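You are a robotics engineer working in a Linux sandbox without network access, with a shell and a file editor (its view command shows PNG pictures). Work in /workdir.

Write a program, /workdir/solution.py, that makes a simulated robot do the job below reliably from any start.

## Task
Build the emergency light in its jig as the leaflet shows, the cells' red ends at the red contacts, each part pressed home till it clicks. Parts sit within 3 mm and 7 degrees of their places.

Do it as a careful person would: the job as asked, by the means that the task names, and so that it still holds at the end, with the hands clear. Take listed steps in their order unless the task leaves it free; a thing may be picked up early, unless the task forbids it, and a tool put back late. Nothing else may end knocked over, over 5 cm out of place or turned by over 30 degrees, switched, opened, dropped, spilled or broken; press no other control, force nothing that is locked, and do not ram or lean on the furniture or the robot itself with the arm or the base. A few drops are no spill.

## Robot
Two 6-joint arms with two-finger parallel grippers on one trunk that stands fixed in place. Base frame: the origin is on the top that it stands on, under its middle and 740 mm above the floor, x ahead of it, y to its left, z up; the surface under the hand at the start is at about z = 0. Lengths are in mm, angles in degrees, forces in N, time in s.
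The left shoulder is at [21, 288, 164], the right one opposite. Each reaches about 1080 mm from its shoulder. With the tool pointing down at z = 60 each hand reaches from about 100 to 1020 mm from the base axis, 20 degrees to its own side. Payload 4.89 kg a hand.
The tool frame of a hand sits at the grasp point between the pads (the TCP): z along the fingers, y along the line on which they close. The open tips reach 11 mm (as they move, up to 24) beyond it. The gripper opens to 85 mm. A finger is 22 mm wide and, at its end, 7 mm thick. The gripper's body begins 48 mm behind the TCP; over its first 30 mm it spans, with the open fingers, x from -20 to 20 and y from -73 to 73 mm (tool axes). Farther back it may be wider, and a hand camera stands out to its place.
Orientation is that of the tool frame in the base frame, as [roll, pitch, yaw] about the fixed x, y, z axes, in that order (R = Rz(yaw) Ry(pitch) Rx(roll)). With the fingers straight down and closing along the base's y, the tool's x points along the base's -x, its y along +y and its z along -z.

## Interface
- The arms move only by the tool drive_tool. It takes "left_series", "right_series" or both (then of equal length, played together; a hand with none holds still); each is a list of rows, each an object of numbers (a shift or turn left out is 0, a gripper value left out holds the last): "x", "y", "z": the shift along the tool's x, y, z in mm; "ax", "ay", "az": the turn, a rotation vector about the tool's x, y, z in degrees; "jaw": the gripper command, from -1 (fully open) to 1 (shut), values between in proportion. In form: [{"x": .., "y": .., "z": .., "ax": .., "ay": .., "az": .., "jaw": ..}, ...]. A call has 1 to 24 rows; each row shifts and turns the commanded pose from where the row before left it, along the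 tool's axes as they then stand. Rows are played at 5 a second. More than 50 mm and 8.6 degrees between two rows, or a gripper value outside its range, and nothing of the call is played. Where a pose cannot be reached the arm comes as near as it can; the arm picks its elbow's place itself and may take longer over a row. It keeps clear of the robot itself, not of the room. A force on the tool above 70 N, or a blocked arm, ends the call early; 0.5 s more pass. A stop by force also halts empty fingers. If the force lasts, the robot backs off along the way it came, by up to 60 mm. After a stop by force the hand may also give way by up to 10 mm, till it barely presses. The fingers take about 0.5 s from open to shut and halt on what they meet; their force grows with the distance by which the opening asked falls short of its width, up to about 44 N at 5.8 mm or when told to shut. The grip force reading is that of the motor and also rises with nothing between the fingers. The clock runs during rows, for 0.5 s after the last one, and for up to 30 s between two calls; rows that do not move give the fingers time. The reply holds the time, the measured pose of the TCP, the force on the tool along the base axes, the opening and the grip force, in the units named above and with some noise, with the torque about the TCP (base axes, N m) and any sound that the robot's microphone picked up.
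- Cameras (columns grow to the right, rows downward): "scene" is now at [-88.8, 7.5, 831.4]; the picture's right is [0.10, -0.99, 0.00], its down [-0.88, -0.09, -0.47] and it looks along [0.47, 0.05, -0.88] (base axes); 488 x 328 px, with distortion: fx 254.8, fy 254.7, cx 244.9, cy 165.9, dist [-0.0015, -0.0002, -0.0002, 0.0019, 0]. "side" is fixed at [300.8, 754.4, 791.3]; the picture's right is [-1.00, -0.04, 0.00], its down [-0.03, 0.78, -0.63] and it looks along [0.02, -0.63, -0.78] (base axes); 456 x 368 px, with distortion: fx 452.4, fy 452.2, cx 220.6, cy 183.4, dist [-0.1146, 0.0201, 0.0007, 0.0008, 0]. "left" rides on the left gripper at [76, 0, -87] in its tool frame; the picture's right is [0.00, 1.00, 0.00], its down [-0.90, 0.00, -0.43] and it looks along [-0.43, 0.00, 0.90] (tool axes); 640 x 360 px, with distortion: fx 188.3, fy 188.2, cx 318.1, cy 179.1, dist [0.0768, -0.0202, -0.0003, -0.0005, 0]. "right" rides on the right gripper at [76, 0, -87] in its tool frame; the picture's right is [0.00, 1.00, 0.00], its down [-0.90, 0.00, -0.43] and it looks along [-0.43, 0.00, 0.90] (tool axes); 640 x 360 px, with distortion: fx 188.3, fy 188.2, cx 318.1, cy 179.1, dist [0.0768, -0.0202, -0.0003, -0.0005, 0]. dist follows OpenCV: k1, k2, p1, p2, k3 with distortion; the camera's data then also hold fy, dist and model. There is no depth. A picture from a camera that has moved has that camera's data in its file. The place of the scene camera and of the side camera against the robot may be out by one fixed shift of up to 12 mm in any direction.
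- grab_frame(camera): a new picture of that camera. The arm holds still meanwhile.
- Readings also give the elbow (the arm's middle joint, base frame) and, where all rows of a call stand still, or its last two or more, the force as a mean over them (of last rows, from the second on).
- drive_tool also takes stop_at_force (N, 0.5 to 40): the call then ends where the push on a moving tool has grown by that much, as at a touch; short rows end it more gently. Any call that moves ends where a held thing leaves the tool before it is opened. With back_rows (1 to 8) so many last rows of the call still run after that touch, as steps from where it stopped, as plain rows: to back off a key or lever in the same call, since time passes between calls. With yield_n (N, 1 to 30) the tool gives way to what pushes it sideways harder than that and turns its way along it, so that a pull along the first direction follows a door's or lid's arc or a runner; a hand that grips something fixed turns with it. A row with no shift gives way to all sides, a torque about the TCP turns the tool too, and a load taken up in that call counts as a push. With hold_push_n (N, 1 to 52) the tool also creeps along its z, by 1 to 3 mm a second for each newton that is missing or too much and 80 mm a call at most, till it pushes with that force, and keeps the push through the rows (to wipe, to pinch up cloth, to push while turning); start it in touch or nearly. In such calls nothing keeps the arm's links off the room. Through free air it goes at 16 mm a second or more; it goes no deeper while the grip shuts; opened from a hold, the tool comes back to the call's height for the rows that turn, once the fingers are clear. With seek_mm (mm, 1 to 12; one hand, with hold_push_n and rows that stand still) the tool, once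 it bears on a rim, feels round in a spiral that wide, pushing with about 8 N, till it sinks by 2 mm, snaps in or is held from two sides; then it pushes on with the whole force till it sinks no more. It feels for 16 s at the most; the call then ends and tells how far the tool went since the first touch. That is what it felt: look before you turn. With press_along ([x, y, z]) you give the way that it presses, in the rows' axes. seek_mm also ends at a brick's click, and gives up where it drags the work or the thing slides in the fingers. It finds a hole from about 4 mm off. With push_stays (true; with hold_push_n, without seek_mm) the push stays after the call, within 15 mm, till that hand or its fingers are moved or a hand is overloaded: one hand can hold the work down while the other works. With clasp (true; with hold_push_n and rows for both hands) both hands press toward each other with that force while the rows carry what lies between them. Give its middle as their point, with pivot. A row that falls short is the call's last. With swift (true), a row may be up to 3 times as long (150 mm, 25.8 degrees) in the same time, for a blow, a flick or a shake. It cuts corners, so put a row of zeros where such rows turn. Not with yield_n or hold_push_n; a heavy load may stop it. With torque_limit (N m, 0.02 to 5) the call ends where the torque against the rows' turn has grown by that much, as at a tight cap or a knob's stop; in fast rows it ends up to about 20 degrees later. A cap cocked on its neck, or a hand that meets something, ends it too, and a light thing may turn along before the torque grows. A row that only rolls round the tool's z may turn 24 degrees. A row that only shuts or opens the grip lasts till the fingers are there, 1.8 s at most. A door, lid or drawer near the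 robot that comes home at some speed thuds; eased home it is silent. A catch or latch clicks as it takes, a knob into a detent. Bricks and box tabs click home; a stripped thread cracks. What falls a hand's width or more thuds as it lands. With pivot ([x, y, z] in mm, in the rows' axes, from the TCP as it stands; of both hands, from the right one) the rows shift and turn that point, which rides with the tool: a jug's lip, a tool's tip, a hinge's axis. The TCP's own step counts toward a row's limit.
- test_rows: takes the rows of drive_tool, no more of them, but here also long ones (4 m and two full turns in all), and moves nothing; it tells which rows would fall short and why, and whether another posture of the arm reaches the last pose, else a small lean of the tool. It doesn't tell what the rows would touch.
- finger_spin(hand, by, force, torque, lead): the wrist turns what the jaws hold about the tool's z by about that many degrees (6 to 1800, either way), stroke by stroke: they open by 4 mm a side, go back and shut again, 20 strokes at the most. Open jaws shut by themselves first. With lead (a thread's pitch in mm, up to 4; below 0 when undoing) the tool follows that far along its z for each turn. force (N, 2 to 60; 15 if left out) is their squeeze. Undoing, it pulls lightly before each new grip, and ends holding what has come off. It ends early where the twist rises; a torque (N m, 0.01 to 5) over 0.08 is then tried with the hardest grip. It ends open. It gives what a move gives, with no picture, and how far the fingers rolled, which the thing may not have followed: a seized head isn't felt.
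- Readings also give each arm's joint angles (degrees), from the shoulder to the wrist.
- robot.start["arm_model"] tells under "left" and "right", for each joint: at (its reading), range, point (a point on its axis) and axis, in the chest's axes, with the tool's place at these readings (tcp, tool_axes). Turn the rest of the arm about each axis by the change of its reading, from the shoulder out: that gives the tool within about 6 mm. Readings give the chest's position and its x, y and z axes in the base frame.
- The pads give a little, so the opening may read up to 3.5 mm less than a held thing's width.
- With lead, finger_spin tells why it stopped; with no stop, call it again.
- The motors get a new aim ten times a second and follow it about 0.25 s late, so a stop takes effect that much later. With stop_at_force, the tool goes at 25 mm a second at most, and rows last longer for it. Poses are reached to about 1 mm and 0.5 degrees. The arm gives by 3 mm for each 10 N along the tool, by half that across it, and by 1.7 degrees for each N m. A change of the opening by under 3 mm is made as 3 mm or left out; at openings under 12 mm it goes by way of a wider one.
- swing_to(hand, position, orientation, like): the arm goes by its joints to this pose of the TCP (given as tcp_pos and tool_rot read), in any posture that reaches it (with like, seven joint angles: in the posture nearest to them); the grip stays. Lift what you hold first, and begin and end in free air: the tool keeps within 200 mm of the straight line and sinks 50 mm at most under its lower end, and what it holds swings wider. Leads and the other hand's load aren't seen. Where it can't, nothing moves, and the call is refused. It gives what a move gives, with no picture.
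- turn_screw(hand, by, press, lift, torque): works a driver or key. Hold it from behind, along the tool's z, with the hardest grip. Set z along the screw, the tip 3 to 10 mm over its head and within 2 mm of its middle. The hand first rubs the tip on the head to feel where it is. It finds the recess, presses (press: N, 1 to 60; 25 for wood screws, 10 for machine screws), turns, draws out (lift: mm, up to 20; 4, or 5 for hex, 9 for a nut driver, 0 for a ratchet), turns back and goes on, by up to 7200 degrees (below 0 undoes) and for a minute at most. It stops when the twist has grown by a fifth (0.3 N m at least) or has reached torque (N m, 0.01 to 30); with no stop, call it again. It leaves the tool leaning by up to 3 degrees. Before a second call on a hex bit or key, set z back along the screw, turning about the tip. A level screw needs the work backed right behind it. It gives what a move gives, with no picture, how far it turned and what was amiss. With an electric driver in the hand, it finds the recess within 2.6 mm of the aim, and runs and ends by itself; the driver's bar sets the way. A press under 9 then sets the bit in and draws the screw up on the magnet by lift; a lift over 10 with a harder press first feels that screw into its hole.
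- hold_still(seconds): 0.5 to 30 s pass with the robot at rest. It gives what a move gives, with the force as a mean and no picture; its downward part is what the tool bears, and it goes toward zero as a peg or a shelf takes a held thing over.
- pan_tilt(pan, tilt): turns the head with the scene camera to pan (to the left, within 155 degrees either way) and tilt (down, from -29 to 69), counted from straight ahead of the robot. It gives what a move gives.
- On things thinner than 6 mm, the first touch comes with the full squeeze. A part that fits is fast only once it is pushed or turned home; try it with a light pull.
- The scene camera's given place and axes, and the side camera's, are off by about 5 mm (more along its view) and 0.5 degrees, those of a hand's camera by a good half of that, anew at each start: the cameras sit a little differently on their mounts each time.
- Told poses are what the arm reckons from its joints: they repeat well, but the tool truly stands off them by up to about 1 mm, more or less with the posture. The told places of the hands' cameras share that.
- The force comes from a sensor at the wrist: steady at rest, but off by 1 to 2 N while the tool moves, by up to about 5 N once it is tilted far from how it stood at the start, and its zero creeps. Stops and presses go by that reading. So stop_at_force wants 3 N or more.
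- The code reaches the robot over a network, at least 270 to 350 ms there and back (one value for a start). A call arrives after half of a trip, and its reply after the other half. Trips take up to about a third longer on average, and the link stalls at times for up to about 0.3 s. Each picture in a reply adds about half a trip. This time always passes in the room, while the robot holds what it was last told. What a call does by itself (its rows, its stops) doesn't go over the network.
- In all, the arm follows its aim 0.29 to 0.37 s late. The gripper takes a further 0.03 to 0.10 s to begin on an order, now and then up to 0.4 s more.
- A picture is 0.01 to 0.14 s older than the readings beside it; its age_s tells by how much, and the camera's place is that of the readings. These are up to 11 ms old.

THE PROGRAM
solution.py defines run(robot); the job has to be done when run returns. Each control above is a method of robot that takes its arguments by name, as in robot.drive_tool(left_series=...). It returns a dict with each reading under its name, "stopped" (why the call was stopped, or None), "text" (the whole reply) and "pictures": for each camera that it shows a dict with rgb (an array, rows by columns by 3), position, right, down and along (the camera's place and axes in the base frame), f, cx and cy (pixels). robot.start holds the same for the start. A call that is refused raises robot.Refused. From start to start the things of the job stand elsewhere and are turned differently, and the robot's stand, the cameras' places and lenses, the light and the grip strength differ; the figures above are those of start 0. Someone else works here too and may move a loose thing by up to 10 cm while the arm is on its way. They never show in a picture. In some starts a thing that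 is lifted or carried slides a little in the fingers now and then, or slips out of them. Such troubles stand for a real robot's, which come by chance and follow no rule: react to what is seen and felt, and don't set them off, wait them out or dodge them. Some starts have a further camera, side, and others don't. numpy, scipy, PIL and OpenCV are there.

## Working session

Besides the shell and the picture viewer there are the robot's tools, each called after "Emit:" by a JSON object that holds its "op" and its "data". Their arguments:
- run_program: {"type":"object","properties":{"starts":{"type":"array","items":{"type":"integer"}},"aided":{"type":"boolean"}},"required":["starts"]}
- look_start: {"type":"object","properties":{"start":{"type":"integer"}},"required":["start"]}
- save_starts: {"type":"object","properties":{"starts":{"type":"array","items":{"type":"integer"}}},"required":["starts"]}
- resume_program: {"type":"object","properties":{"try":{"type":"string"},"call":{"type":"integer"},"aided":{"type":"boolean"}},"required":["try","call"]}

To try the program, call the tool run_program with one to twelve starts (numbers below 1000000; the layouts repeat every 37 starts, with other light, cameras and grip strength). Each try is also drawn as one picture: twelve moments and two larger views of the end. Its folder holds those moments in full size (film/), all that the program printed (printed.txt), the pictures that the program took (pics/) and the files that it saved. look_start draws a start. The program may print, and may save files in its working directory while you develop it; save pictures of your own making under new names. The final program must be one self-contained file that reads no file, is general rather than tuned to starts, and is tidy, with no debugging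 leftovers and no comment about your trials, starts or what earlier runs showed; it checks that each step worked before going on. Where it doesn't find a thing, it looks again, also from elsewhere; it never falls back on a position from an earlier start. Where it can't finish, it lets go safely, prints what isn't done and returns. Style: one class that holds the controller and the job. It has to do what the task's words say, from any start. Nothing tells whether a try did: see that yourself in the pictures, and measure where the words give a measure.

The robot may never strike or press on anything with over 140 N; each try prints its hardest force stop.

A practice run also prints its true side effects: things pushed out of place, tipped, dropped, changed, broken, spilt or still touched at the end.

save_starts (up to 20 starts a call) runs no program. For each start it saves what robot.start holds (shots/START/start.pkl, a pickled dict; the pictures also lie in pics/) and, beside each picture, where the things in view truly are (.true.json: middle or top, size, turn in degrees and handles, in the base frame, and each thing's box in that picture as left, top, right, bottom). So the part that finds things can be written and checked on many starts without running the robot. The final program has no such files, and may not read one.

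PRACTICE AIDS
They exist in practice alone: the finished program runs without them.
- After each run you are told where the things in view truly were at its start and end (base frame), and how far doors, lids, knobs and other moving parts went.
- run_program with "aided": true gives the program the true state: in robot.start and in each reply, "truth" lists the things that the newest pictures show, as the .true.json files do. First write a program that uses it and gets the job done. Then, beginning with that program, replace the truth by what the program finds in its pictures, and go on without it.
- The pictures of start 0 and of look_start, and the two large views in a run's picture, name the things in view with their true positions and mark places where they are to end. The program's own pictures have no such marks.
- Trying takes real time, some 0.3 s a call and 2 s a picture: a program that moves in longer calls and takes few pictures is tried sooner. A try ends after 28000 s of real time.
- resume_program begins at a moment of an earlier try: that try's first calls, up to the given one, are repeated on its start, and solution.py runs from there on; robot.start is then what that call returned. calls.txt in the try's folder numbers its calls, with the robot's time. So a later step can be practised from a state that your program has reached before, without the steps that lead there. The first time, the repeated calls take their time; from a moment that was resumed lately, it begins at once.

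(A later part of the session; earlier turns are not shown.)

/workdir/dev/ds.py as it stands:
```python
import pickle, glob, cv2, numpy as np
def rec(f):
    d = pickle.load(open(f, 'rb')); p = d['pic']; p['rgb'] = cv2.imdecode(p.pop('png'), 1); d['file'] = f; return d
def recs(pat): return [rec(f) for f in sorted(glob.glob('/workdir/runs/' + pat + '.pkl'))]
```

```bash
cd /workdir/dev/src; cat e_watch.py f_job.py
```

```text
    # ---- Keeping track of the bench ----

    def viewpoints(self, point, distance):
        """Hands and tool poses from which a hand camera sees a point from that far, easiest first."""
        boxes, found = self.obstacles(floor=HEADROOM), []
        turns = [pose(yaw=yaw, pitch=tilt) @ DOWN for yaw in range(-150, 181, 30) for tilt in (-12, 5, 20, 35, 50)]
        poses = [shifted(T, point - T[:3, :3] @ (LENS + SIGHT * distance)) for T in turns]
        sights = np.array([np.linspace(point + UP * 10, apply(T, LENS), 12) for T in poses])
        for hand in HANDS:
            postures = np.array([self.posture(hand, T) for T in poses])
            room, body = self.clearance(hand, postures, 85., boxes, other=PARK[OTHER[hand]])
            screens = np.concatenate([self.links(hand, postures)[1][:, :28], np.tile(MAST, (len(poses), 1, 1))], 1)
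            open_sight = (norm(sights[:, :, None] - screens[:, None, :, :3], axis=3) - screens[:, None, :, 3]).min((1, 2))
            far_side = max(0., SIDE[hand] * point[1])
            found += [(self.awkwardness(posture, gap) + abs(posture[5]) / 10 + 200 * (1 + T[2, :3] @ SIGHT) + far_side / 5
                       + 5 * max(0., 20 - sight), hand, T)
                      for T, posture, free, gap, sight in zip(poses, postures, room, body, open_sight) if free > 3 and gap > 5 and sight > 0]
        return [way[1:] for way in sorted(found, key=lambda way: way[0])]

    def aim(self, point, distance):
        """Brings a hand's camera to look at a point from about that far, and returns its picture if it can get there."""
        for farther in (0, 60, 150):
            for hand, T in self.viewpoints(np.array(point, float), distance + farther)[:6]:
                self.park(OTHER[hand])
                if self.travel(hand, T, 85.):
                    return self.look(hand)

    def overview(self):
        """Looks over the bench from high up, finds the jig and the leaflet, and returns the pictures."""
        for hand in HANDS:
            self.park(hand)
            self.grip(hand, 85.)
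        views = [self.look(hand) for hand in HANDS]
        self.leaflet = None
        for point in ((330, 0, 0), (450, 200, 0), (450, -200, 0), None):
            if self.housing is None:
                for fit in self.finds(self.bench_chart(views), self.assembly, [pose()], 360, 4)[:1]:
                    self.housing = fit.pose
            fits = [fit for fit in self.finds(self.bench_chart(views), LEAFLET, [pose()], 360, 4) if fit.pose[0, 0] > .5]
            if self.housing is not None and fits:
                self.leaflet = fits[0].pose
                return views
            if point:
                views += filter(None, [self.aim(point, 420)])
        raise self.Setback(f'the {"housing" if self.housing is None else "leaflet"} is not to be seen')

    def check_leaflet(self):
        """Makes sure with a parked hand's camera that the leaflet still stands where the arms expect it."""
        for hand in [hand for hand in HANDS if self.parked(hand)]:
            fit = self.fit([self.look(hand)], LEAFLET, self.leaflet, (4, 4, .01, .01, .01, 1))
            if fit.expected > 100 and fit.support > .4 and norm(fit.pose[:3, 3] - self.leaflet[:3, 3]) < 8:
                return
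        self.overview()

    def look_round(self, views, need, distance):
        """Adds pictures to a list till they show all the open bench at least that sharply."""
        spots = self.housing[:3, 3] + [(x, y, 10) for x in range(-340, 320, 30) for y in range(-570, 571, 30)]
        bases = [self.base[hand] for hand in HANDS] + [np.zeros(3)]
        inside = self.box_gaps(np.c_[spots, 0 * spots[:, 0]], self.obstacles(self.things)).min(1) < 5
        spots = spots[~inside & (np.min([norm(spots[:, :2] - base[:2], axis=1) for base in bases], axis=0) > 85) & (spots[:, 0] > -20)]
        for view in views:
            spots = spots[self.sharpness(view, spots) < need]
        while len(spots) > 8:
            near = norm(spots[:, None] - spots, axis=2) < distance / 2.5
            point = spots[near[near.sum(1).argmax()]].mean(0)
            view = self.aim(point, distance)
            spots = spots[(norm(spots - point, axis=1) > distance / 4 + norm(spots - point, axis=1).min())]
            if view:
                views.append(view)
                spots = spots[self.sharpness(view, spots) < need]

    def take_stock(self, views):
        """Finds all loose things anew in the pictures, and tells whether each of them was seen for sure."""
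        chart, before, sure = self.bench_chart(views), self.things, True
        self.things = [thing for thing in before if thing.seated]
        for name, kind in KINDS.items():
            wanted = kind.count - sum(thing.name == name for thing in self.things)
            fits = self.pick_out(chart, name, wanted) if wanted else []
            sure &= sum(fit.score + fit.support > .9 for fit in fits) == wanted
            for fit in fits:
                same = [old for old in before if old.name == name and norm(old.pose[:2, 3] - fit.pose[:2, 3]) < 6]
                self.things.append(same[0] if same else Record(name=name, pose=fit.pose, seated=False, failed=set(), attempts=0))
        for thing in self.things:
            self.settle(thing, thing.pose)
        return sure

    def survey(self):
        """Looks over the bench, more closely each time, till all that lies on it has been found."""
        views = self.overview()
        for need, distance in ((.25, 300), (.45, 220)):
            self.look_round(views, need, distance)
            if self.take_stock(views):
                break
        self.surveyed = True

    def settle(self, thing, T):
        """Notes where a thing was seen, turned as nearly as it was known before; a cell may lie on the rest."""
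        kind = KINDS[thing.name]
        thing.pose = max((T @ pose(yaw=turn) for turn in kind.turns), key=lambda P: np.trace(P[:3, :3].T @ thing.pose[:3, :3]))
        if thing.name == 'cell' and not thing.seated:
            rests = [apply(inv(rest.pose), T[:3, 3]) for rest in self.things if rest.name == 'rest']
            thing.pose[2, 3] = 13. if any((abs(at) < KINDS['rest'].size / 2)[:2].all() for at in rests) else 7.

    def choose(self, name, place):
        """The loose part of a kind to try next."""
        things = [thing for thing in self.things if thing.name == name and not thing.seated]
        if not things:
            raise self.Setback(f'no {name} is to be seen')
        return min(things, key=lambda thing: (thing.attempts, norm(thing.pose[:3, 3] - place)))

    def refit(self, view, thing):
        """Fits a thing that lies on the bench to a picture; False if it is not where it was."""
        kind = KINDS[thing.name]
        fit = self.fit([view], kind.shape, thing.pose, (3, 3, .01, .01, .01, .01 if kind.turns == ROUND else 4))
        if fit.support < .42 or fit.expected < 20:
            return False
        self.settle(thing, fit.pose)
        return True

    def inspect(self, thing):
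        """Looks closely at a part, to see just how it and its neighbours lie."""
        kind = KINDS[thing.name]
        view = self.aim(thing.pose[:3, 3], max(160., .8 * kind.size.max()))
        if view is None:
            return
        chart = self.cleared(self.chart([view], thing.pose[:2, 3], [norm(kind.size) / 2 + 25] * 2, max(1., kind.size.max() / 100)))
        for other in [t for t in self.things if t is not thing and not t.seated]:
            if self.sharpness(view, self.outline(KINDS[other.name], other.pose)[:, :3] + UP * 12).min() > .7:
                self.refit(view, other)
            if other.name == thing.name:
                self.claim(chart, other.pose, kind.size, -2.)
        fits = self.pick_out(chart, thing.name, 1)
        if not fits:
            raise self.Setback(f'the {thing.name} is not where it was')
        self.settle(thing, fits[0].pose)
        self.refit(view, thing)
        if thing.name == 'grommet':
            self.find_top(thing, [view, self.look(view.hand)])

    def find_top(self, grommet, views):
        """Tells the top of a lying grommet from its other sides by the pale boss, which sits off the middle of its face."""
        def paleness(T):
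            spots = apply(T, np.c_[radii * np.cos(angles), np.full(len(radii), 6.8 * np.sign(T[2, 1])), 1.4 + radii * np.sin(angles)])
            shades = [cv2.remap(view.rgb[..., 0], self.project(view, spots)[0].astype(np.float32)[None], None, cv2.INTER_LINEAR)[0] for view in views]
            return np.mean(shades, axis=0) @ np.sign(5.3 - radii)

        radii, angles = np.repeat([3.9, 4.6, 6., 6.7], 36), np.radians(np.arange(144) * 10)
        grommet.pose = max((grommet.pose @ pose(pitch=turn) for turn in (0, 90, 180, 270)), key=paleness)
        self.refit(views[0], grommet)

    def locate(self, thing, hand):
        """Takes a last look at a part that the fingers are about to take."""
        before = thing.pose
        if not self.refit(self.look(hand), thing) or norm(thing.pose[:3, 3] - before[:3, 3]) > 7:
            raise self.Setback(f'the {thing.name} has moved')

    def sight_load(self, seat=None):
        """Sees how the held part lies in the fingers and, over a seat, just where that seat is."""
        load = self.load
        view, shape = self.look(load.hand), KINDS[load.thing.name].shape
        T = view.tool @ load.held
        fit = self.fit([view], shape, T, (1.5, .3, .5, .2, 1., .3), frame=shifted(view.tool, T[:3, 3] - view.tool[:3, 3]))
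        if fit.support > .4:
            load.held = inv(view.tool) @ fit.pose
        if seat is not None:
            for _, corners in shape.solids:
                self.blank(view, apply(view.tool @ load.held, corners + 1.5 * np.sign(corners - corners.mean(0))))
            self.sight_housing(view, seat)

    def sight_housing(self, view, seat):
        """Corrects the housing's place so that a seat in it is where a picture shows it."""
        at = self.housing @ seat
        fit = self.fit([view], self.assembly, self.housing, (1.5, 1.5, .7, .2, .2, .5), (4, 3, 2, 1.5, 1.5), at)
        if fit.support > .35 and fit.expected > 150:
            turned = pose(yaw=np.degrees(np.arctan2(fit.pose[1, 0], fit.pose[0, 0])))
            self.housing = shifted(turned, ((fit.pose - turned) @ seat)[:3, 3] * (1, 1, 0))

    def confirm(self, thing, seat, hand):
        """Whether a picture shows a part in its seat."""
        view, T = self.look(hand), self.housing @ seat
        fit = self.fit([view], KINDS[thing.name].shape, T, (2, 2, 1, 1, 1, 2))
        return fit.support > .35 and norm(fit.pose[:3, 3] - T[:3, 3]) < 2.5

    # ---- Handling the parts ----

    def take(self, thing, plan):
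        """Looks at a part from just short of the grasp, takes it and lifts it. False if the arm cannot get there."""
        hand, grip = plan.hand, pose(yaw=plan.turn) @ plan.grip
        self.park(OTHER[hand])
        if not self.travel(hand, self.standoff(thing.pose @ grip), plan.opening, [thing.pose @ grip]):
            return False
        self.locate(thing, hand)
        self.seize(thing, hand, thing.pose @ grip, inv(plan.grip), plan.width, plan.opening)
        return True

    def seize(self, thing, hand, T, held, width, opening):
        """Closes the fingers on a part at tool pose T, where it lies in the hand as `held` says, and lifts it."""
        if not (self.move(hand, T @ pose(z=-16), 12.) and self.move(hand, T, 4., stop_at_force=6.)):
            raise self.Setback(f'the fingers met something beside the {thing.name}')
        miss = (inv(T) @ self.tcp(hand))[:3, 3]
        if not -4.5 < self.grip(hand, 0) - width < 2.5:
            self.grip(hand, opening)
            raise self.Setback(f'the fingers did not close on the {thing.name}')
        held = pose(x=-miss[0], z=-miss[2]) @ held
        self.load = Record(hand=hand, thing=thing, held=held, width=self.width(hand), spheres=self.outline(KINDS[thing.name], held))
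        T = self.tcp(hand)
        lift = [T, shifted(T, UP * 10), shifted(T, UP * 28)]
        if not self.in_reach(hand, lift):
            lift[2] = self.standoff(T)
        self.drive(hand, self.rows(lift[:1] + self.line(*lift[1:], 10.)) + [STILL])
        self.check_hold()

    def check_hold(self):
        load = self.load
        load.thing.pose = self.tcp(load.hand) @ load.held
        if self.width(load.hand) < load.width - 5:
            self.load = None
            raise self.Setback(f'the {load.thing.name} has slipped out of the fingers')

    def lower(self, hand, T, above):
        """Lowers the hand onto pose T till it touches, and tells how far over T it has stopped."""
        self.move(hand, shifted(T, UP * above), 10.)
        self.move(hand, shifted(T, UP * -4), 2.5, stop_at_force=4.)
        return self.tcp(hand)[2, 3] - T[2, 3]

    def bear_down(self, hand, limit):
        """Pushes straight down, harder step by step, till the part clicks or the force nears the limit, then eases off."""
        start, rest, depth = self.tcp(hand), self.reading[hand + '_force'][2], 0.
        while not self.clicked and depth < 24:
            step = min(6., (limit - self.reading[hand + '_force'][2] + rest) / STIFFNESS)
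            if step < 1.2:
                break
            depth += step
            if not self.drive(hand, self.rows(self.line(start, shifted(start, UP * -step), 3.)) + [STILL]):
                return
        sunk = start[2, 3] - self.tcp(hand)[2, 3]
        if depth - sunk > 1.5:
            self.drive(hand, self.rows([start, shifted(start, UP * (depth - sunk - 1))]))

    def release(self, spare=6.):
        load, self.load = self.load, None
        load.thing.pose, load.thing.failed = self.tcp(load.hand) @ load.held, set()
        self.grip(load.hand, load.width + spare)
        self.back_off(load.hand)

    def back_off(self, hand):
        T = self.tcp(hand)
        self.drive(hand, self.rows(self.line(T, T @ pose(z=-12), 12.) + self.line(T @ pose(z=-12), self.standoff(T), 14.)[1:]) + [STILL])

    def carry(self, target, height):
        """Carries the held part to a height over a pose, and sees how it lies in the fingers there."""
        hand, T = self.load.hand, target @ inv(self.load.held)
        arrived = self.travel(hand, shifted(T, UP * height), then=[T])
        self.check_hold()
        return arrived

    def put_down(self, target):
        """Sets the held part down on the bench. False if the arm cannot get there."""
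        hand, thing = self.load.hand, self.load.thing
        if not self.carry(target, 30):
            return False
        self.sight_load()
        gap = self.lower(hand, target @ inv(self.load.held), 9)
        self.check_hold()
        if gap > 6:
            self.move(hand, shifted(self.tcp(hand), UP * 25))
            return False
        self.release(9.)
        thing.pose = shifted(thing.pose, UP * (target[2, 3] - thing.pose[2, 3]))
        return True

    def set_aside(self):
        """Puts the held part down on the nearest free spot that the arm can reach."""
        load = self.load
        kind, boxes = KINDS[load.thing.name], self.obstacles([load.thing])
        for spot, rest in itertools.product(self.free_spots(load.thing)[:60:3], kind.rests):
            targets = [pose(*spot, 0, yaw) @ rest for yaw in range(0, 360, 30)]
            costs = [(self.strain(load.hand, T @ inv(load.held), load.width + 9, boxes), T) for T in targets
                     if self.box_gaps(self.outline(kind, T), boxes)[:, :-1].min() > 12]
            costs = [(cost, T) for cost, T in costs if cost is not None]
            if costs and self.put_down(min(costs, key=lambda way: way[0])[1]):
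                return
        raise self.Setback(f'there is no place to put the {load.thing.name} down')

    def fit_in(self, seat):
        """Brings the held part into the guides of its seat, pushes it as far as the fingers may and lets go."""
        hand, thing = self.load.hand, self.load.thing
        kind = KINDS[thing.name]
        if not self.carry(self.housing @ seat, kind.hover):
            raise self.Setback(f'the {hand} hand finds no way to the seat of the {thing.name}')
        for _ in range(3):
            self.sight_load(seat)
            home = self.housing @ seat @ inv(self.load.held)
            self.clicked = False
            gap = self.lower(hand, home, kind.mouth + 4)
            self.check_hold()
            if gap < kind.mouth and kind.force:
                self.bear_down(hand, kind.force)
                gap = self.tcp(hand)[2, 3] - home[2, 3]
            if self.clicked or gap < kind.caught:
                thing.hold = Record(hand=hand, held=self.load.held, width=self.load.width)
                return self.release()
            self.move(hand, shifted(home, UP * kind.hover), 10.)
        raise self.Setback(f'the {thing.name} does not enter its seat')

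    def press(self, thing, seat):
        """Presses a part home with the shut fingertips, and tells how far it then stands over its seat."""
        kind, gaps = KINDS[thing.name], []
        boxes = self.obstacles([t for t in self.things if t.seated or t is thing], housing=False)
        for point in kind.push:
            ways = [(hand, grasp(apply(self.housing @ seat, point), yaw, 0)) for hand in HANDS for yaw in (0, 180)]
            ways = [(self.strain(hand, T, 0, boxes), hand, T) for hand, T in ways]
            ways = [(cost + 30 * (hand != thing.hold.hand), hand, T) for cost, hand, T in ways if cost is not None]
            for _, hand, T in sorted(ways, key=lambda way: way[0]):
                self.park(OTHER[hand])
                if self.travel(hand, shifted(T, UP * 32), 0., [T]):
                    break
            else:
                raise self.Setback(f'no hand can press the {thing.name}')
            if -3.5 < self.lower(hand, T, kind.caught + 5) < kind.caught + 1:
                self.bear_down(hand, 56. if kind.clicks else 20.)
            gaps.append(self.tcp(hand)[2, 3] - T[2, 3])
            self.back_off(hand)
        return hand, max(gaps, key=abs)

    def take_out(self, thing, at):
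        """Lifts a part that would not go home out of its guides, as it was brought in, and sets it aside."""
        hold = thing.hold
        T = at @ inv(hold.held)
        self.park(OTHER[hold.hand])
        if self.travel(hold.hand, self.standoff(T), hold.width + 7, [T]):
            self.seize(thing, hold.hand, T, hold.held, hold.width, hold.width + 7)
            self.set_aside()

    # ---- The job ----

    def bring(self, thing, seat):
        """Gets a part into the guides of its seat, by way of free spots where need be, and returns its pose there."""
        for _ in range(5):
            self.inspect(thing)
            for plan in itertools.islice(self.plans(thing, seat), 16):
                thing.failed.add(plan.key)
                if self.take(thing, plan):
                    break
            else:
                thing.failed.clear()
                raise self.Setback(f'no hand can take the {thing.name}')
            if plan.final:
                self.fit_in(plan.target)
                return plan.target
            if not self.put_down(plan.target):
                self.set_aside()
        raise self.Setback(f'the {thing.name} does not come to lie as needed')

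    def install(self, thing, seat):
        """Fits one part and makes sure that it is home."""
        kind = KINDS[thing.name]
        seat = self.bring(thing, seat)
        hand, home = thing.hold.hand, self.clicked
        if not home:
            hand, gap = self.press(thing, seat)
            home = self.clicked or abs(gap) < (.8 if kind.clicks else 2.)
            if not home and -2 < gap < kind.mouth:
                self.take_out(thing, shifted(self.housing @ seat, UP * gap))
        if not (home and (self.confirm(thing, seat, hand) or self.clicked)):
            raise self.Setback(f'the {thing.name} is not home')
        thing.pose, thing.seated = self.housing @ seat, True
        self.assembly = model(self.assembly.solids + placed(seat, kind.shape.solids), 2.5)

    def recover(self):
        """Frees the hands after a setback and gets them off the bench."""
        if self.load and self.width(self.load.hand) < self.load.width - 5:
            self.load.thing.pose = self.tcp(self.load.hand) @ self.load.held
            self.load = None
        for hand in HANDS:
            if self.tcp(hand)[2, 3] < 62:
                if self.load:
                    self.move(hand, shifted(self.tcp(hand), UP * 25), 10.)
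                else:
                    self.back_off(hand)
        if self.load:
            self.set_aside()

    def step(self, name, seat):
        """Carries out one step of the leaflet, with new attempts after setbacks."""
        for _ in range(ATTEMPTS):
            try:
                self.recover()
                if self.surveyed:
                    self.check_leaflet()
                else:
                    self.survey()
                thing = self.choose(name, apply(self.housing, seat[:3, 3]))
                thing.attempts += 1
                return self.install(thing, seat)
            except self.Setback as setback:
                print(f'Trying again: {setback}.')
                self.surveyed = False
        raise self.Setback(f'the {name} could not be fitted')

    def retire(self):
        """Leaves the hands empty and clear of the work."""
        for action in (self.recover, *(lambda hand=hand: self.park(hand) for hand in HANDS)):
            try:
                action()
            except (self.Setback, self.robot.Refused) as trouble:
                print(f'While clearing the hands: {trouble}.')

    def run(self):
        left = list(STEPS)
        try:
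            while left:
                self.step(left[0][0], pose(*left[0][1]))
                left.pop(0)
            print('The emergency light is built.')
        except (self.Setback, self.robot.Refused) as trouble:
            print(f'Stopped: {trouble}. Not fitted: {", ".join(name for name, _ in left)}.')
        self.retire()
```

```bash
cd /workdir/dev; cat aided.py vis.py resid.py; ls /workdir/runs/019_start0 | head -30; ls /workdir/runs/019_start0 | wc -l; du -sh /workdir/runs; df -h /workdir | tail -1; nproc; free -g
```

```text
import pickle, time, traceback
def from_truth(t):
    n = t['name']; c = t['centre']; yaw = t['yaw']
    for key, name in [('grommet', 'grommet'), ('board', 'board'), ('red fuse', 'fuse'), ('terminal', 'terminal'), ('green cell', 'cell'), ('strip', 'strip'), ('cap', 'cap'), ('dome', 'dome'), ('cover', 'cover'), ('rest', 'rest'), ('stand', 'stand'), ('housing', 'housing'), ('leaflet', 'leaflet')]:
        if key in n: break
    else: return None, None
    if name in ('housing', 'leaflet'): return name, pose(c[0], c[1], 0, yaw + 90)
    if name == 'grommet' and t['tilt'] > 45: return name, pose(c[0], c[1], c[2], yaw + 90) @ pose(roll=90)
    if name == 'fuse' and t['tilt'] > 45: return name, pose(c[0], c[1], c[2], yaw + 270) @ pose(roll=90)
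    z = c[2] if abs(c[2] - KINDS[name].size[2] / 2) > 1 else KINDS[name].size[2] / 2
    return name, pose(c[0], c[1], z, yaw + 90)


class Aided(Job):
    n = 0; truth = []; tag = ''; about = None
    def note(s, *a):
        with open('log.txt', 'a') as f: print(f"{s.reading['clock']:6.1f}", *a, file=f)
    def drive(s, hand, rows, **o):
        ok = super().drive(hand, rows, **o); r = s.reading
        extra = [l for l in r['text'].split('\n') if not l.startswith(('left_', 'right_', 'chest', 'head', 'clock', 'left joints', 'right joints', 'hardest'))]
        s.note('   ', hand[0], len(rows), r[hand + '_tcp_pos'], r[hand + '_tool_rot'], 'F', r[hand + '_force'], 'w', r[hand + '_gripper_width'], *[e[:200] for e in extra])
        return ok
    def look(s, hand):
        grab = s.robot.grab_frame; got = []
        robot = s.robot; s.robot = Record(grab_frame=lambda **k: (got.append(grab(**k)), got[0])[1])
        try: v = super().look(hand)
        finally: s.robot = robot
        r = got[0]; s.n += 1; s.truth = r.get('truth', [])
        names = [f.name for f in traceback.extract_stack()][::-1]
        tag = next(n for n in names[1:] if n not in ('aim', '<listcomp>', 'look'))
        pic = dict(r['pictures'][hand]); pic['png'] = cv2.imencode('.png', pic.pop('rgb'))[1]; thing = s.about
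        load = s.load and dict(hand=s.load.hand, held=s.load.held, name=s.load.thing.name)
        pickle.dump(dict(pic=pic, truth=s.truth, hand=hand, tag=tag, tcp={k: s.tcp(k) for k in HANDS}, width={k: s.width(k) for k in HANDS}, base=s.base, load=load, mount=dict(s.mount), cast=dict(s.cast), leaflet=s.leaflet,
                         thing=thing and (thing.name, thing.pose), things=[(t.name, t.pose, t.seated) for t in s.things], housing=s.housing), open(f'v{s.n:03d}_{tag}_{thing.name if thing else ""}.pkl', 'wb'))
        s.note('look', s.n, tag); return v
    def error(s, name, T):
        c = [(from_truth(t)[1], t) for t in s.truth if from_truth(t)[0] == name]
        if not c: return 'unknown'
        P, t = min(c, key=lambda c: norm(c[0][:3, 3] - T[:3, 3]))
        a = np.degrees(np.arctan2(T[1, 0], T[0, 0]) - np.arctan2(P[1, 0], P[0, 0]))
        if name in ('grommet', 'fuse') and t['tilt'] > 45: a = np.degrees(np.arctan2(T[1, 2], T[0, 2]) - np.arctan2(P[1, 2], P[0, 2]))
        m = 360 if name in ('cell', 'grommet', 'fuse') and t['tilt'] > 45 or name == 'cell' else 180
        a = 0 if name in ('cap', 'dome') else (a + m / 2) % m - m / 2
        c = np.array(t['centre']) * (1, 1, name not in ('housing', 'leaflet'))
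        return f"{np.round(T[:3, 3] - c, 1)} {a:.1f} tilt {t['tilt']}"
    def fit(s, *a, **k):
        f = super().fit(*a, **k); s.last = f'sup {f.support:.2f} len {f.expected:.0f}'; return f
    def take_stock(s, views):
        sure = super().take_stock(views); s.note('STOCK', len(views), sure, [(t.name, np.round(t.pose[:3, 3]).astype(int).tolist()) for t in s.things if not t.seated]); return sure
    def overview(s):
        v = super().overview(); s.note('OVERVIEW', s.error('housing', s.housing), s.error('leaflet', s.leaflet)); return v
    def inspect(s, thing):
        s.about = thing; super().inspect(thing); s.note('INSPECT', thing.name, s.error(thing.name, thing.pose), s.last)
    def locate(s, thing, hand):
        try: super().locate(thing, hand)
        finally: s.note('LOCATE', thing.name, s.error(thing.name, thing.pose), s.last)
    def sight_load(s, seat=None):
        L = s.load; before = L.held; s.inhand = None; super().sight_load(seat); T = s.tcp(L.hand)
        s.note('LOAD', L.thing.name, 'before', s.error(L.thing.name, T @ before), 'after', s.error(L.thing.name, T @ L.held), s.inhand or s.last)
    def sight_housing(s, view, seat):
        s.inhand = s.last; super().sight_housing(view, seat); s.note('HOUSING', s.error('housing', s.housing), s.last)
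    def confirm(s, thing, seat, hand):
        ok = super().confirm(thing, seat, hand); s.note('DONE', thing.name, ok, s.clicked, s.error(thing.name, s.housing @ seat), s.last); return ok
    def take(s, thing, plan):
        ok = super().take(thing, plan); s.note('TAKE', thing.name, plan.key, plan.final, round(plan.cost), ok); return ok
    def lower(s, *a):
        g = super().lower(*a); s.note('GAP', round(g, 1)); return g
    def recover(s):
        s.note('STEP'); return super().recover()
    class Setback(Job.Setback):
        def __init__(s, text):
            super().__init__(text)
            with open('log.txt', 'a') as f: print('       SETBACK', text, file=f)


def run(robot):
    job = Aided(robot); job.run(); job.note('cpu', time.process_time())
import pickle, glob, sys, time
exec(''.join(open(f'/workdir/dev/src/{n}.py').read() + '\n' for n in ['a_head', 'b_models', 'b_kinds', 'c_motion', 'd_vision', 'd_find', 'e_plan', 'e_watch', 'f_job']))
import cam
from ds import rec, recs
exec(open('/workdir/dev/aided.py').read().split('class Aided')[0])
def set_state(j, d):
    j.reading = {}
    for h in HANDS:
        T = d['tcp'][h]; j.reading[h + '_tcp_pos'] = T[:3, 3]; j.reading[h + '_tool_rot'] = list(Rotation.from_matrix(T[:3, :3]).as_euler('xyz', degrees=True)); j.reading[h + '_gripper_width'] = d['width'][h]
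    j.base = d['base']
def new_job(): return Job(Record(start=pickle.load(open('/workdir/shots/0/start.pkl', 'rb'))))
def mkview(j, d): set_state(j, d); return j.view(d['hand'], d['pic'])
def job_for(run):
    j = new_job()
    for d in recs(run + '/v00[12]*'): j.calibrate(mkview(j, d))
    j.housing = recs(run + '/v003*')[0]['housing']; return j
def euler(T): return np.round(np.r_[T[:3, 3], Rotation.from_matrix(T[:3, :3]).as_euler('xyz', degrees=True)[::-1]], 2)
def show(v, g=110): return np.clip(v.rgb * g, 0, 255).astype(np.uint8)
def overlay(j, v, shape, T, half=(33, 33), k=6, at=None, g=110):
    c = j.project(v, T[:3, 3] if at is None else at)[0]; M = np.array([[k, 0, -k * (c[0] - half[0])], [0, k, -k * (c[1] - half[1])]], float)
    im = cv2.warpAffine(show(v, g), M, (2 * half[0] * k, 2 * half[1] * k), flags=cv2.INTER_CUBIC)
    if shape is not None:
        P = j.contour(v, shape, T)[0]
        for u in j.project(v, P)[0] @ M[:, :2].T + M[:, 2]: cv2.circle(im, tuple(np.int32(u * 16)), 14, (255, 0, 255), -1, cv2.LINE_AA, 4)
    return im
def ortho(j, v, T, half, res=.15, z=0, g=110):
    a, b = np.arange(half[0], -half[0], -res), np.arange(half[1], -half[1], -res); U, V = np.meshgrid(a, b, indexing='ij')
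    m = j.project(v, apply(T, np.dstack([U, V, 0 * U + z])))[0].astype(np.float32); im = cv2.remap(show(v, g), m[..., 0], m[..., 1], cv2.INTER_CUBIC)
    for x in range(-160, 161, 5):
        r = int(round((half[0] - x) / res)); c = int(round((half[1] - x) / res)); L = 10 if x % 10 == 0 else 5
        if 0 <= r < len(a): im[r, :L] = im[r, -L:] = (255, 255, 0) if x else (255, 0, 0)
        if 0 <= c < len(b): im[:L, c] = im[-L:, c] = (255, 255, 0) if x else (255, 0, 0)
    return im
exec(open('vis.py').read())
import collections
def truthpose(d,name,near):
    c=[from_truth(t)[1] for t in d['truth'] if from_truth(t)[0]==name]
    return min(c,key=lambda P:norm(P[:3,3]-near[:3,3])) if c else None
def resid(j,v,shape,T,acc,reach=3):
    P,N,C,L=j.contour(v,shape,T)
    if not len(P): return
    off,st,gain=j.edges(v,P,N,C,reach); loc=apply(inv(T),P); n=N@T[:3,:3]
    for p,nn,c,o,s,g in zip(loc,n,C,off,st,gain):
        a=np.argmax(abs(nn))
        if abs(nn[a])>.85: acc[(int(c),'xyz'[a]+'-+'[int(nn[a]>0)],int(round(p[a]/3)*3))].append((o/norm(g),s,p[a]))
def report(acc):
    for k in sorted(acc):
        a=np.array(acc[k]); g=a[a[:,1]>.3]
        if len(a)>12: print('  ',k,len(a),'at %.1f'%a[:,2].mean(),'off %.2f sd %.2f'%(np.median(g[:,0]),g[:,0].std()) if len(g) else '', 'str %.2f'%a[:,1].mean())
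def replay(d,j=None):
    j=j or new_job(); j.mount=dict(d['mount']); j.cast=dict(d['cast']); j.housing=d['housing']; j.leaflet=d['leaflet']
    return j,mkview(j,d)
np.set_printoptions(precision=2,suppress=True,linewidth=160)
def truemount(run,hand,names=('grommet','board','fuse','terminal','cell','cap','dome','stand','rest','strip')):
    j=new_job(); A=[];b=[]
    for f in sorted(glob.glob(f'/workdir/runs/{run}/v*.pkl')):
        if not any(k in f for k in('inspect','locate','look_round')): continue
        d=rec(f)
        if d['hand']!=hand: continue
        j,v=replay(d,j); last=d['mount'][hand]
        for t in d['truth']:
            n,T=from_truth(t)
            if n not in names or T[2,3]>14 or (abs(T[0,3]-d['housing'][0,3])<40 and abs(T[1,3]-d['housing'][1,3])<170): continue
            if j.sharpness(v,T[None,:3,3]+UP*12)[0]<.45: continue
            if n=='cell': T[2,3]=13 if T[2,3]>10 else 7
            F=j.fit([v],KINDS[n].shape,T,(2,2,.01,.01,.01,3),(3,2,1.5,1.5))
            if F.support<.6: continue
            e=F.pose[:3,3]-T[:3,3]; q=v.pose[:3,:3].T@(T[:3,3]-v.pose[:3,3]); ray=(T[:3,3]+UP*4-v.pose[:3,3]); Pm=np.eye(3)-np.outer(ray/ray[2],UP)
            fq=v.pose[:3,:3].T@(T[:3,3]-v.tool[:3,3]-v.tool[:3,2]*5)
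            J=np.c_[v.pose[:3,:3], v.pose[:3,:3]@np.array([np.cross(a,fq) for a in np.eye(3)]).T*np.pi/180, np.eye(3)]
            A.append((Pm@J)[:2]); b.append(e[:2])
    A=np.vstack(A); b=np.concatenate(b); pri=np.diag(.5/np.array([2,2,2,.5,.5,.5,1,1,1]))
    x=np.linalg.lstsq(np.vstack([A,pri]),np.r_[b,np.zeros(9)],rcond=None)[0]
    print(run,hand[0],len(b)//2,'shift',x[:3],'rot',x[3:6],'arm',x[6:],'rms %.2f -> %.2f'%(b.std(),(b-A@x).std()),'mount',last[:3,3])
def first_survey(run):
    fs=sorted(glob.glob(f'/workdir/runs/{run}/v*.pkl')); ds=[]
    for f in fs:
        if 'inspect' in f or len(ds)>=6: break
        ds.append(rec(f))
    j=new_job(); views=[]
    for d in ds:
        d['mount']=ds[-1]['mount']; d['cast']=ds[-1]['cast']; j,v=replay(d,j); views.append(v)
    truth={}
    for d in ds:
        for t in d['truth']: truth[t['name']+str(t['centre'])]=from_truth(t)
    return j,views,list(truth.values())
def stock_report(run):
    j,views,truth=first_survey(run); ch=j.bench_chart(views); out=[]
    for name,k in KINDS.items():
        old=j.finds; got=[]
        j.finds=lambda *a:(got.extend(old(*a)),list(got))[1]
        fits=j.pick_out(ch,name,k.count); j.finds=old
        c=[P for n,P in truth if n==name]
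        dist=lambda f:min([norm(P[:2,3]-f.pose[:2,3]) for P in c]+[999])
        false=[f for f in got if dist(f)>25 and c]
        out.append(name[:5]+' '+','.join(f'{f.score:.2f}/{f.support:.2f}'.replace('0.','.')+('!' if dist(f)>4 and c else '') for f in fits)+(' MISSING' if len(fits)<k.count else '')+(f' (x{max(f.score+f.support for f in false):.2f})' if false else ''))
    print(run[4:],' '.join(out)); return j,ch
calls.txt
film.png
log.txt
printed.txt
solution.py
v001_overview_.pkl
v002_overview_.pkl
v003_look_round_.pkl
v004_look_round_.pkl
v005_look_round_.pkl
v006_look_round_.pkl
v007_look_round_.pkl
v008_look_round_.pkl
v009_look_round_.pkl
v010_look_round_.pkl
v011_look_round_.pkl
v012_look_round_.pkl
v013_inspect_grommet.pkl
v014_inspect_grommet.pkl
v015_locate_grommet.pkl
v016_sight_load_grommet.pkl
v017_inspect_grommet.pkl
v018_inspect_grommet.pkl
v019_locate_grommet.pkl
v020_sight_load_grommet.pkl
v021_confirm_grommet.pkl
v022_check_leaflet_grommet.pkl
v023_inspect_grommet.pkl
v024_inspect_grommet.pkl
v025_locate_grommet.pkl
173
388M	/workdir/runs
/dev/vda        252G  1.9G   80G   3% /
2
               total        used        free      shared  buff/cache   available
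Mem:               3           0           3           0           0           3
Swap:              0           0           0
```

View /workdir/runs/019_start0/film.png

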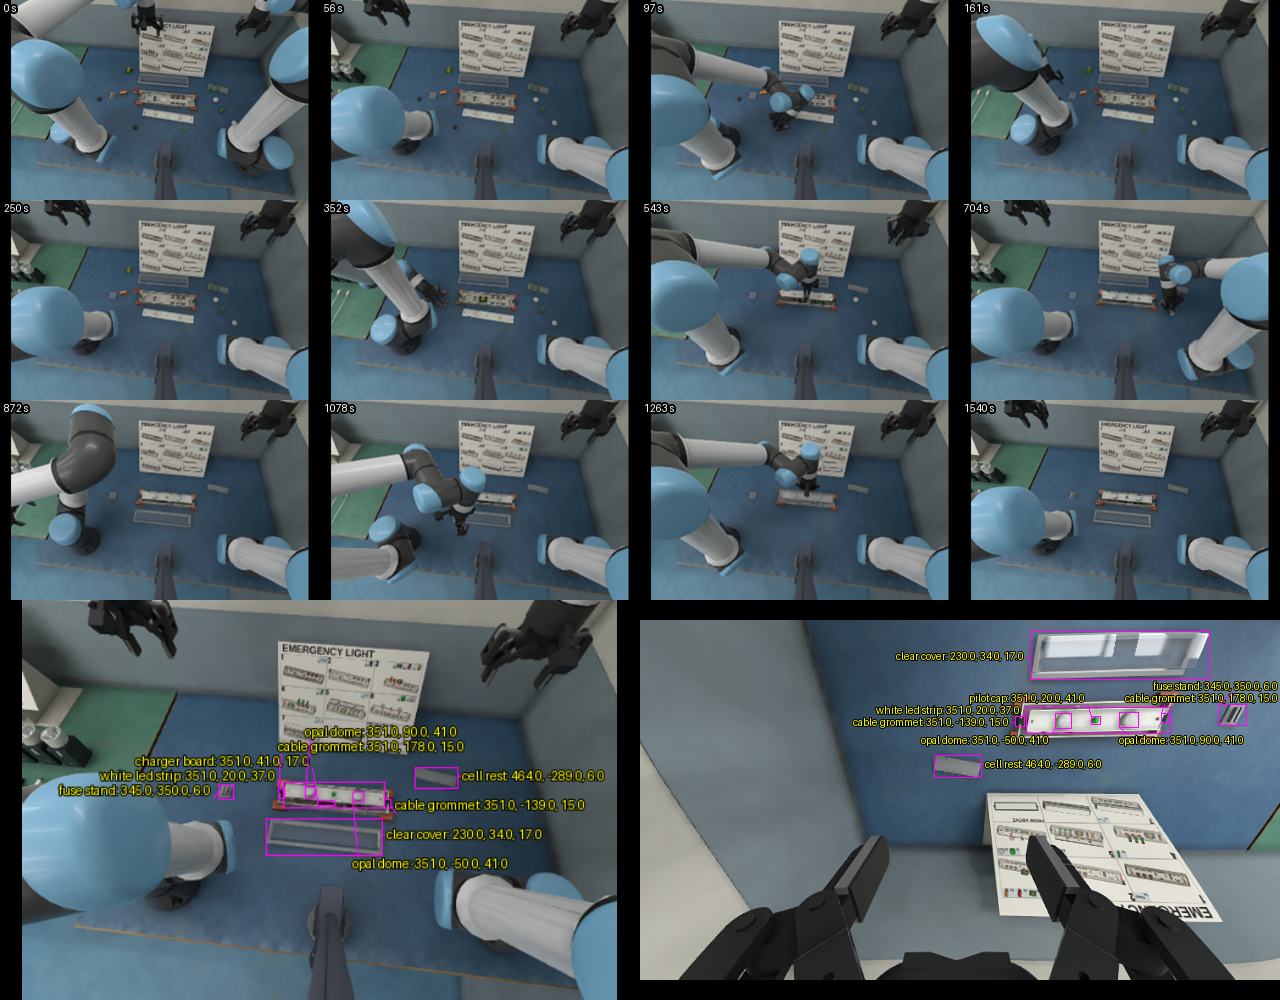

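```bash
cd /workdir; cat dev/ds.py dev/cam.py | head -70; cat runs/019_start0/printed.txt; grep -v '^ *[0-9.]* *[lr] ' runs/019_start0/log.txt | grep -v look | cut -c1-200 | head -120
```

```text
import pickle, glob, cv2, numpy as np
def rec(f):
    d = pickle.load(open(f, 'rb')); p = d['pic']; p['rgb'] = cv2.imdecode(p.pop('png'), 1); d['file'] = f; return d
def recs(pat): return [rec(f) for f in sorted(glob.glob('/workdir/runs/' + pat + '.pkl'))]
import numpy as np, cv2, pickle
def K(p): return np.array([[p['f'],0,p['cx']],[0,p.get('fy',p['f']),p['cy']],[0,0,1.]])
def axes(p):
    A=np.array([p['right'],p['down'],p['along']],float); u,_,v=np.linalg.svd(A); return u@v
def proj(p,P):
    P=np.asarray(P,float); q=(P-p['position'])@axes(p).T; x=q[...,0]/q[...,2]; y=q[...,1]/q[...,2]
    k1,k2,p1,p2,k3=p['dist']; r=x*x+y*y; g=1+k1*r+k2*r*r+k3*r**3
    return np.stack([p['cx']+p['f']*(x*g+2*p1*x*y+p2*(r+2*x*x)), p['cy']+p['fy']*(y*g+p1*(r+2*y*y)+2*p2*x*y)],-1)
def ray(p,uv):
    uv=np.asarray(uv,float).reshape(-1,1,2)
    n=cv2.undistortPointsIter(uv,K(p),np.array(p['dist']),None,None,(3,50,1e-8)).reshape(-1,2)
    d=np.c_[n,np.ones(len(n))]@axes(p); return d/np.linalg.norm(d,axis=1)[:,None]
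def on_z(p,uv,z):
    d=ray(p,uv); return p['position']+d*((z-p['position'][2])/d[:,2])[:,None]
def ortho(p,c,z,half,res=0.2,yaw=0):
    # rows: +x up ; columns: -y to the right (as the robot sees it)
    a=np.arange(-half[0],half[0],res)+res/2; b=np.arange(-half[1],half[1],res)+res/2
    U,V=np.meshgrid(-a,-b,indexing='ij'); cs,sn=np.cos(np.radians(yaw)),np.sin(np.radians(yaw))
    P=np.stack([c[0]+cs*U-sn*V,c[1]+sn*U+cs*V,np.full_like(U,z)],-1); m=proj(p,P).astype(np.float32)
    return cv2.remap(p['rgb'],m[...,0],m[...,1],cv2.INTER_CUBIC)
def load(n): return pickle.load(open(n,'rb'))[0]
def zoom(p,P,half=40,k=6,g=1.5):
    u,v=proj(p,P); M=np.array([[k,0,-k*(u-half)],[0,k,-k*(v-half)]],float)
    return np.clip(cv2.warpAffine(p['rgb'],M,(2*half*k,2*half*k),flags=cv2.INTER_CUBIC)*float(g),0,255).astype(np.uint8)
def save(n,im): cv2.imwrite(n,np.ascontiguousarray(im[...,::-1]))
def sheet(ims,n):
    ims=list(ims); 
    while len(ims)%n: ims.append(np.zeros_like(ims[0]))
    return np.vstack([np.hstack(ims[i:i+n]) for i in range(0,len(ims),n)])
Trying again: no board is to be seen.
Trying again: the cover is not home.
Trying again: the cover is not home.
Trying again: the cover is not home.
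Trying again: the cover is not home.
Trying again: the cover is not home.
Trying again: the cover is not home.
Trying again: the cover is not home.
Stopped: the cover could not be fitted. Not fitted: cover.
   0.0 STEP
   8.8 OVERVIEW unknown unknown
  39.1 STOCK 6 False [('strip', [247, 3, 4]), ('cover', [488, 52, 17]), ('board', [547, 291, 10]), ('cell', [321, -304, 7]), ('cell', [473, -291, 13]), ('cell', [480, -249, 13]), ('fuse', [389, 218, 6
  80.4 STOCK 12 False [('strip', [247, 3, 4]), ('cover', [488, 52, 17]), ('cell', [463, -290, 13]), ('cell', [471, -247, 13]), ('cell', [321, -304, 7]), ('terminal', [368, 286, 9]), ('fuse', [389, 218
  88.7 INSPECT grommet [ 0.6 -0.8  0. ] -0.6 tilt 90 sup 0.89 len 158
  93.0 LOCATE grommet [ 0.3 -1.2  0. ] -0.8 tilt 90 sup 0.82 len 167
 100.6 TAKE grommet ('left', 2, 180, 0, 38) False 33 True
 104.5 LOAD grommet before [ 1.2 -0.3  0.1] 164.0 tilt 90 after [ 1.  -0.3 -0.1] 164.1 tilt 90 sup 0.97 len 47
 108.8 GAP -0.1
 114.8 INSPECT grommet [ 0.2 -0.5  0. ] -0.7 tilt 90 sup 0.94 len 157
 120.0 LOCATE grommet [-0.5 -0.8  0. ] 0.2 tilt 90 sup 0.89 len 108
 127.5 TAKE grommet ('left', 0, 0) True 12 True
 135.4 HOUSING [ 0.2 -0.3  0. ] -0.0 tilt 0 sup 0.80 len 582
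 135.4 LOAD grommet before [0.1 0.  1. ] 0.2 tilt 0 after [0.1 0.1 1.2] 0.2 tilt 0 sup 0.70 len 54
 139.4 GAP 6.1
 150.9 GAP 1.0
 157.1 DONE grommet True True [-0.8  0.5 -0.5] -0.0 tilt 0 sup 0.70 len 101
 157.1 STEP
 161.4 INSPECT grommet [0.7 0.1 0. ] -0.1 tilt 90 sup 0.87 len 158
 167.2 LOCATE grommet [-0.  -1.1  0. ] -0.7 tilt 90 sup 0.72 len 167
 174.7 TAKE grommet ('left', 2, 180, 0, 38) False 38 True
 178.4 LOAD grommet before [ 1.2 -1.1 -0.8] -52.1 tilt 90 after [ 0.7 -0.8 -0.5] -52.0 tilt 90 sup 0.98 len 47
 182.6 GAP 0.2
 188.6 INSPECT grommet [0.7 0.1 0. ] 0.2 tilt 90 sup 0.91 len 157
 195.3 LOCATE grommet [ 0.  -0.1  0. ] 0.9 tilt 90 sup 0.92 len 108
 202.7 TAKE grommet ('left', 0, 0) True 14 True
 208.9 HOUSING [ 0.6 -0.5  0. ] -0.1 tilt 0 sup 0.66 len 917
 208.9 LOAD grommet before [0.4 0.  0.7] 0.1 tilt 0 after [ 0.4 -0.1  0.7] 0.1 tilt 0 sup 0.57 len 54
 212.9 GAP 5.6
 224.6 GAP 1.3
 230.7 DONE grommet True True [ 0.2 -0.2 -0.5] 1.9 tilt 0 sup 0.52 len 102
 230.7 STEP
       SETBACK no board is to be seen
 230.7 STEP
 239.8 OVERVIEW unknown unknown
 268.4 STOCK 6 True [('strip', [247, 3, 4]), ('cover', [488, 52, 17]), ('board', [547, 290, 10]), ('cell', [321, -304, 7]), ('cell', [471, -290, 13]), ('cell', [478, -248, 13]), ('terminal', [369, 286
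 279.4 INSPECT board [-0.3  0.6  0.5] 0.0 tilt 0 sup 0.85 len 418
 283.5 LOCATE board [-0.4  1.1  0.5] 0.0 tilt 0 sup 0.82 len 419
 291.4 TAKE board ('left', 0, 0) True 13 True
 299.5 HOUSING [ 0.4 -0.9  0. ] -0.0 tilt 0 sup 0.88 len 532
 299.5 LOAD board before [-0.2 -1.   0.2] 0.3 tilt 0 after [ 0. -1.  0.] 0.4 tilt 0 sup 0.66 len 337
 303.3 GAP 1.5
 311.1 DONE board True True [ 0.4 -0.9 -0.5] -0.0 tilt 0 sup 0.72 len 405
 311.1 STEP
 316.1 INSPECT fuse [ 1.  -0.3 -0. ] 0.2 tilt 90 sup 0.84 len 120
 321.0 LOCATE fuse [ 0.6 -1.1 -0. ] -0.3 tilt 90 sup 0.91 len 133
 328.5 TAKE fuse ('left', 2, 0, 0, 20) False 33 True
 332.2 LOAD fuse before [ 1.4 -0.6 -0.5] -24.1 tilt 90 after [ 1.6 -0.5 -0.6] -24.0 tilt 90 sup 0.69 len 95
 336.3 GAP -0.2
 341.9 INSPECT fuse [ 0.7  0.1 -0. ] -0.2 tilt 90 sup 0.94 len 142
 346.9 LOCATE fuse [ 0.1  0.1 -0. ] -0.1 tilt 90 sup 0.79 len 127
 354.1 TAKE fuse ('left', 0, 0) True 18 True
 362.0 HOUSING [ 0.3 -0.2  0. ] -0.0 tilt 0 sup 0.73 len 1045
 362.0 LOAD fuse before [ 0.3 -0.1  0.4] -0.2 tilt 0 after [ 0.4 -0.5  0.6] -0.2 tilt 0 sup 0.67 len 106
 365.9 GAP 6.5
 373.4 DONE fuse True True [-0.7 -0.2 -0.5] -0.0 tilt 0 sup 0.69 len 127
 373.4 STEP
 378.8 INSPECT terminal [ 0.4 -0.1 -0. ] -0.2 tilt 0 sup 0.90 len 219
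 382.9 LOCATE terminal [ 0.4 -1.3 -0. ] -0.3 tilt 0 sup 0.94 len 201
 390.7 TAKE terminal ('left', 180, 0) True 13 True
 398.3 HOUSING [0.2 0.5 0. ] -0.1 tilt 0 sup 0.74 len 1596
 398.3 LOAD terminal before [1.5 0.3 0.2] 0.0 tilt 0 after [ 1.4  0.4 -0.1] -0.0 tilt 0 sup 0.81 len 141
 402.3 GAP 1.1
 409.8 DONE terminal True True [ 0.3 -1.5  0. ] -0.1 tilt 0 sup 0.88 len 202
 409.8 STEP
 418.1 INSPECT cell [ 0.5 -0.   0. ] 0.1 tilt 8 sup 0.85 len 185
 421.2 LOCATE cell [0.8 0.3 0. ] 0.0 tilt 8 sup 0.63 len 190
 429.0 TAKE cell ('right', 0, 0) True 7 True
 432.7 HOUSING [ 0.6 -0.6  0. ] 0.1 tilt 0 sup 0.70 len 2017
 432.7 LOAD cell before [ 1.5 -0.2  0. ] -0.1 tilt 7 after [ 0.8 -0.2  0.2] -0.0 tilt 7 sup 0.66 len 137
 436.5 GAP 6.4
 443.9 DONE cell True True [ 0.6 -0.6 -0. ] 0.1 tilt 8 sup 0.59 len 192
 443.9 STEP
 451.7 OVERVIEW unknown unknown
 456.4 INSPECT cell [ 1.  -0.4  0. ] -0.2 tilt 0 sup 0.91 len 184
 459.7 LOCATE cell [ 1.2 -0.9  0. ] 0.0 tilt 0 sup 0.81 len 170
 467.5 TAKE cell ('right', 180, 0) True 21 True
 476.8 HOUSING [-1.  -0.6  0. ] 0.2 tilt 0 sup 0.67 len 1905
 476.8 LOAD cell before [-0.9 -0.6  1. ] 0.1 tilt 1 after [-0.6 -0.7  0.8] 0.1 tilt 1 sup 0.63 len 108
 480.7 GAP 5.6
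 488.1 DONE cell True True [-0.8 -0.6  0. ] 0.2 tilt 0 sup 0.65 len 168
 488.1 STEP
 495.4 INSPECT cell [ 1.2 -0.5  0. ] 0.1 tilt 10 sup 0.84 len 186
 497.9 LOCATE cell [ 1.2 -0.6  0. ] -0.1 tilt 10 sup 0.63 len 190
 505.5 TAKE cell ('right', 0, 0) True 3 True
 509.2 HOUSING [ 0.3 -0.5  0. ] 0.1 tilt 0 sup 0.66 len 1807
 509.2 LOAD cell before [1.3 0.  0.7] 0.2 tilt 10 after [0.9 0.1 0.9] 0.3 tilt 10 sup 0.70 len 135
 513.2 GAP 5.9
 520.5 DONE cell True True [ 0.4 -0.5  0. ] 0.1 tilt 10 sup 0.60 len 191
 520.5 STEP
 529.5 INSPECT strip [ 0.3  0.2 -0.5] -0.4 tilt 0 sup 0.88 len 720
 532.6 LOCATE strip [ 0.5 -0.2 -0.5] -0.4 tilt 0 sup 0.87 len 551
 540.6 TAKE strip ('left', 0, 0) True 9 True
 543.1 HOUSING [-0.3 -0.5  0. ] -0.0 tilt 0 sup 0.99 len 179
 543.1 LOAD strip before [-0.5  0.3  0.2] 0.2 tilt 0 after [-0.4 -0.2  0.1] 0.2 tilt 0 sup 0.83 len 475
 547.5 GAP 0.0
 561.2 GAP 0.1
 573.6 GAP 0.2
 579.7 DONE strip True False [-0.3 -0.5 -0.5] -0.0 tilt 0 sup 0.88 len 783
 579.7 STEP
 588.3 INSPECT cap [ 0.5  0.2 -0.5] 0.0 tilt 0 sup 0.97 len 51
 597.8 LOCATE cap [ 0.2 -0.9 -0.5] 0.0 tilt 0 sup 0.88 len 53
 605.5 TAKE cap ('left', 180, 120) True 11 True
 608.9 HOUSING [ 0.3 -0.1  0. ] 0.0 tilt 0 sup 0.76 len 1730
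 608.9 LOAD cap before [ 1.6 -0.1 -0.6] 0.0 tilt 0 after [ 1.5 -0.  -0.6] 0.0 tilt 0 sup 0.90 len 31
 612.6 GAP 5.8
 614.1 HOUSING [ 0.2 -0.1  0. ] 0.0 tilt 0 sup 0.76 len 1732
 614.1 LOAD cap before [ 1.5 -0.  -0.2] 0.0 tilt 1 after [ 1.5 -0.  -0.3] 0.0 tilt 1 sup 0.84 len 34
 618.2 GAP 1.3
 624.1 DONE cap True True [ 1.2 -0.1 -0.5] 0.0 tilt 0 sup 0.71 len 53
 624.1 STEP
 632.5 INSPECT dome [ 0.9 -0.4  0. ] 0.0 tilt 0 sup 0.88 len 114
 635.0 LOCATE dome [1.8 0.3 0. ] 0.0 tilt 0 sup 0.68 len 110
 643.5 TAKE dome ('right', 0, 0) True 18 True
 647.6 HOUSING [ 0.2 -0.1  0. ] 0.1 tilt 0 sup 0.75 len 1779
 647.6 LOAD dome before [ 1.2  0.6 -0.1] 0.0 tilt 0 after [ 1.2  0.6 -0.1] 0.0 tilt 0 sup 0.36 len 94
 651.7 GAP 1.5
 659.2 DONE dome True True [ 1.1 -0.1  0. ] 0.0 tilt 0 sup 0.39 len 111
 659.2 STEP
 667.6 OVERVIEW unknown unknown
```

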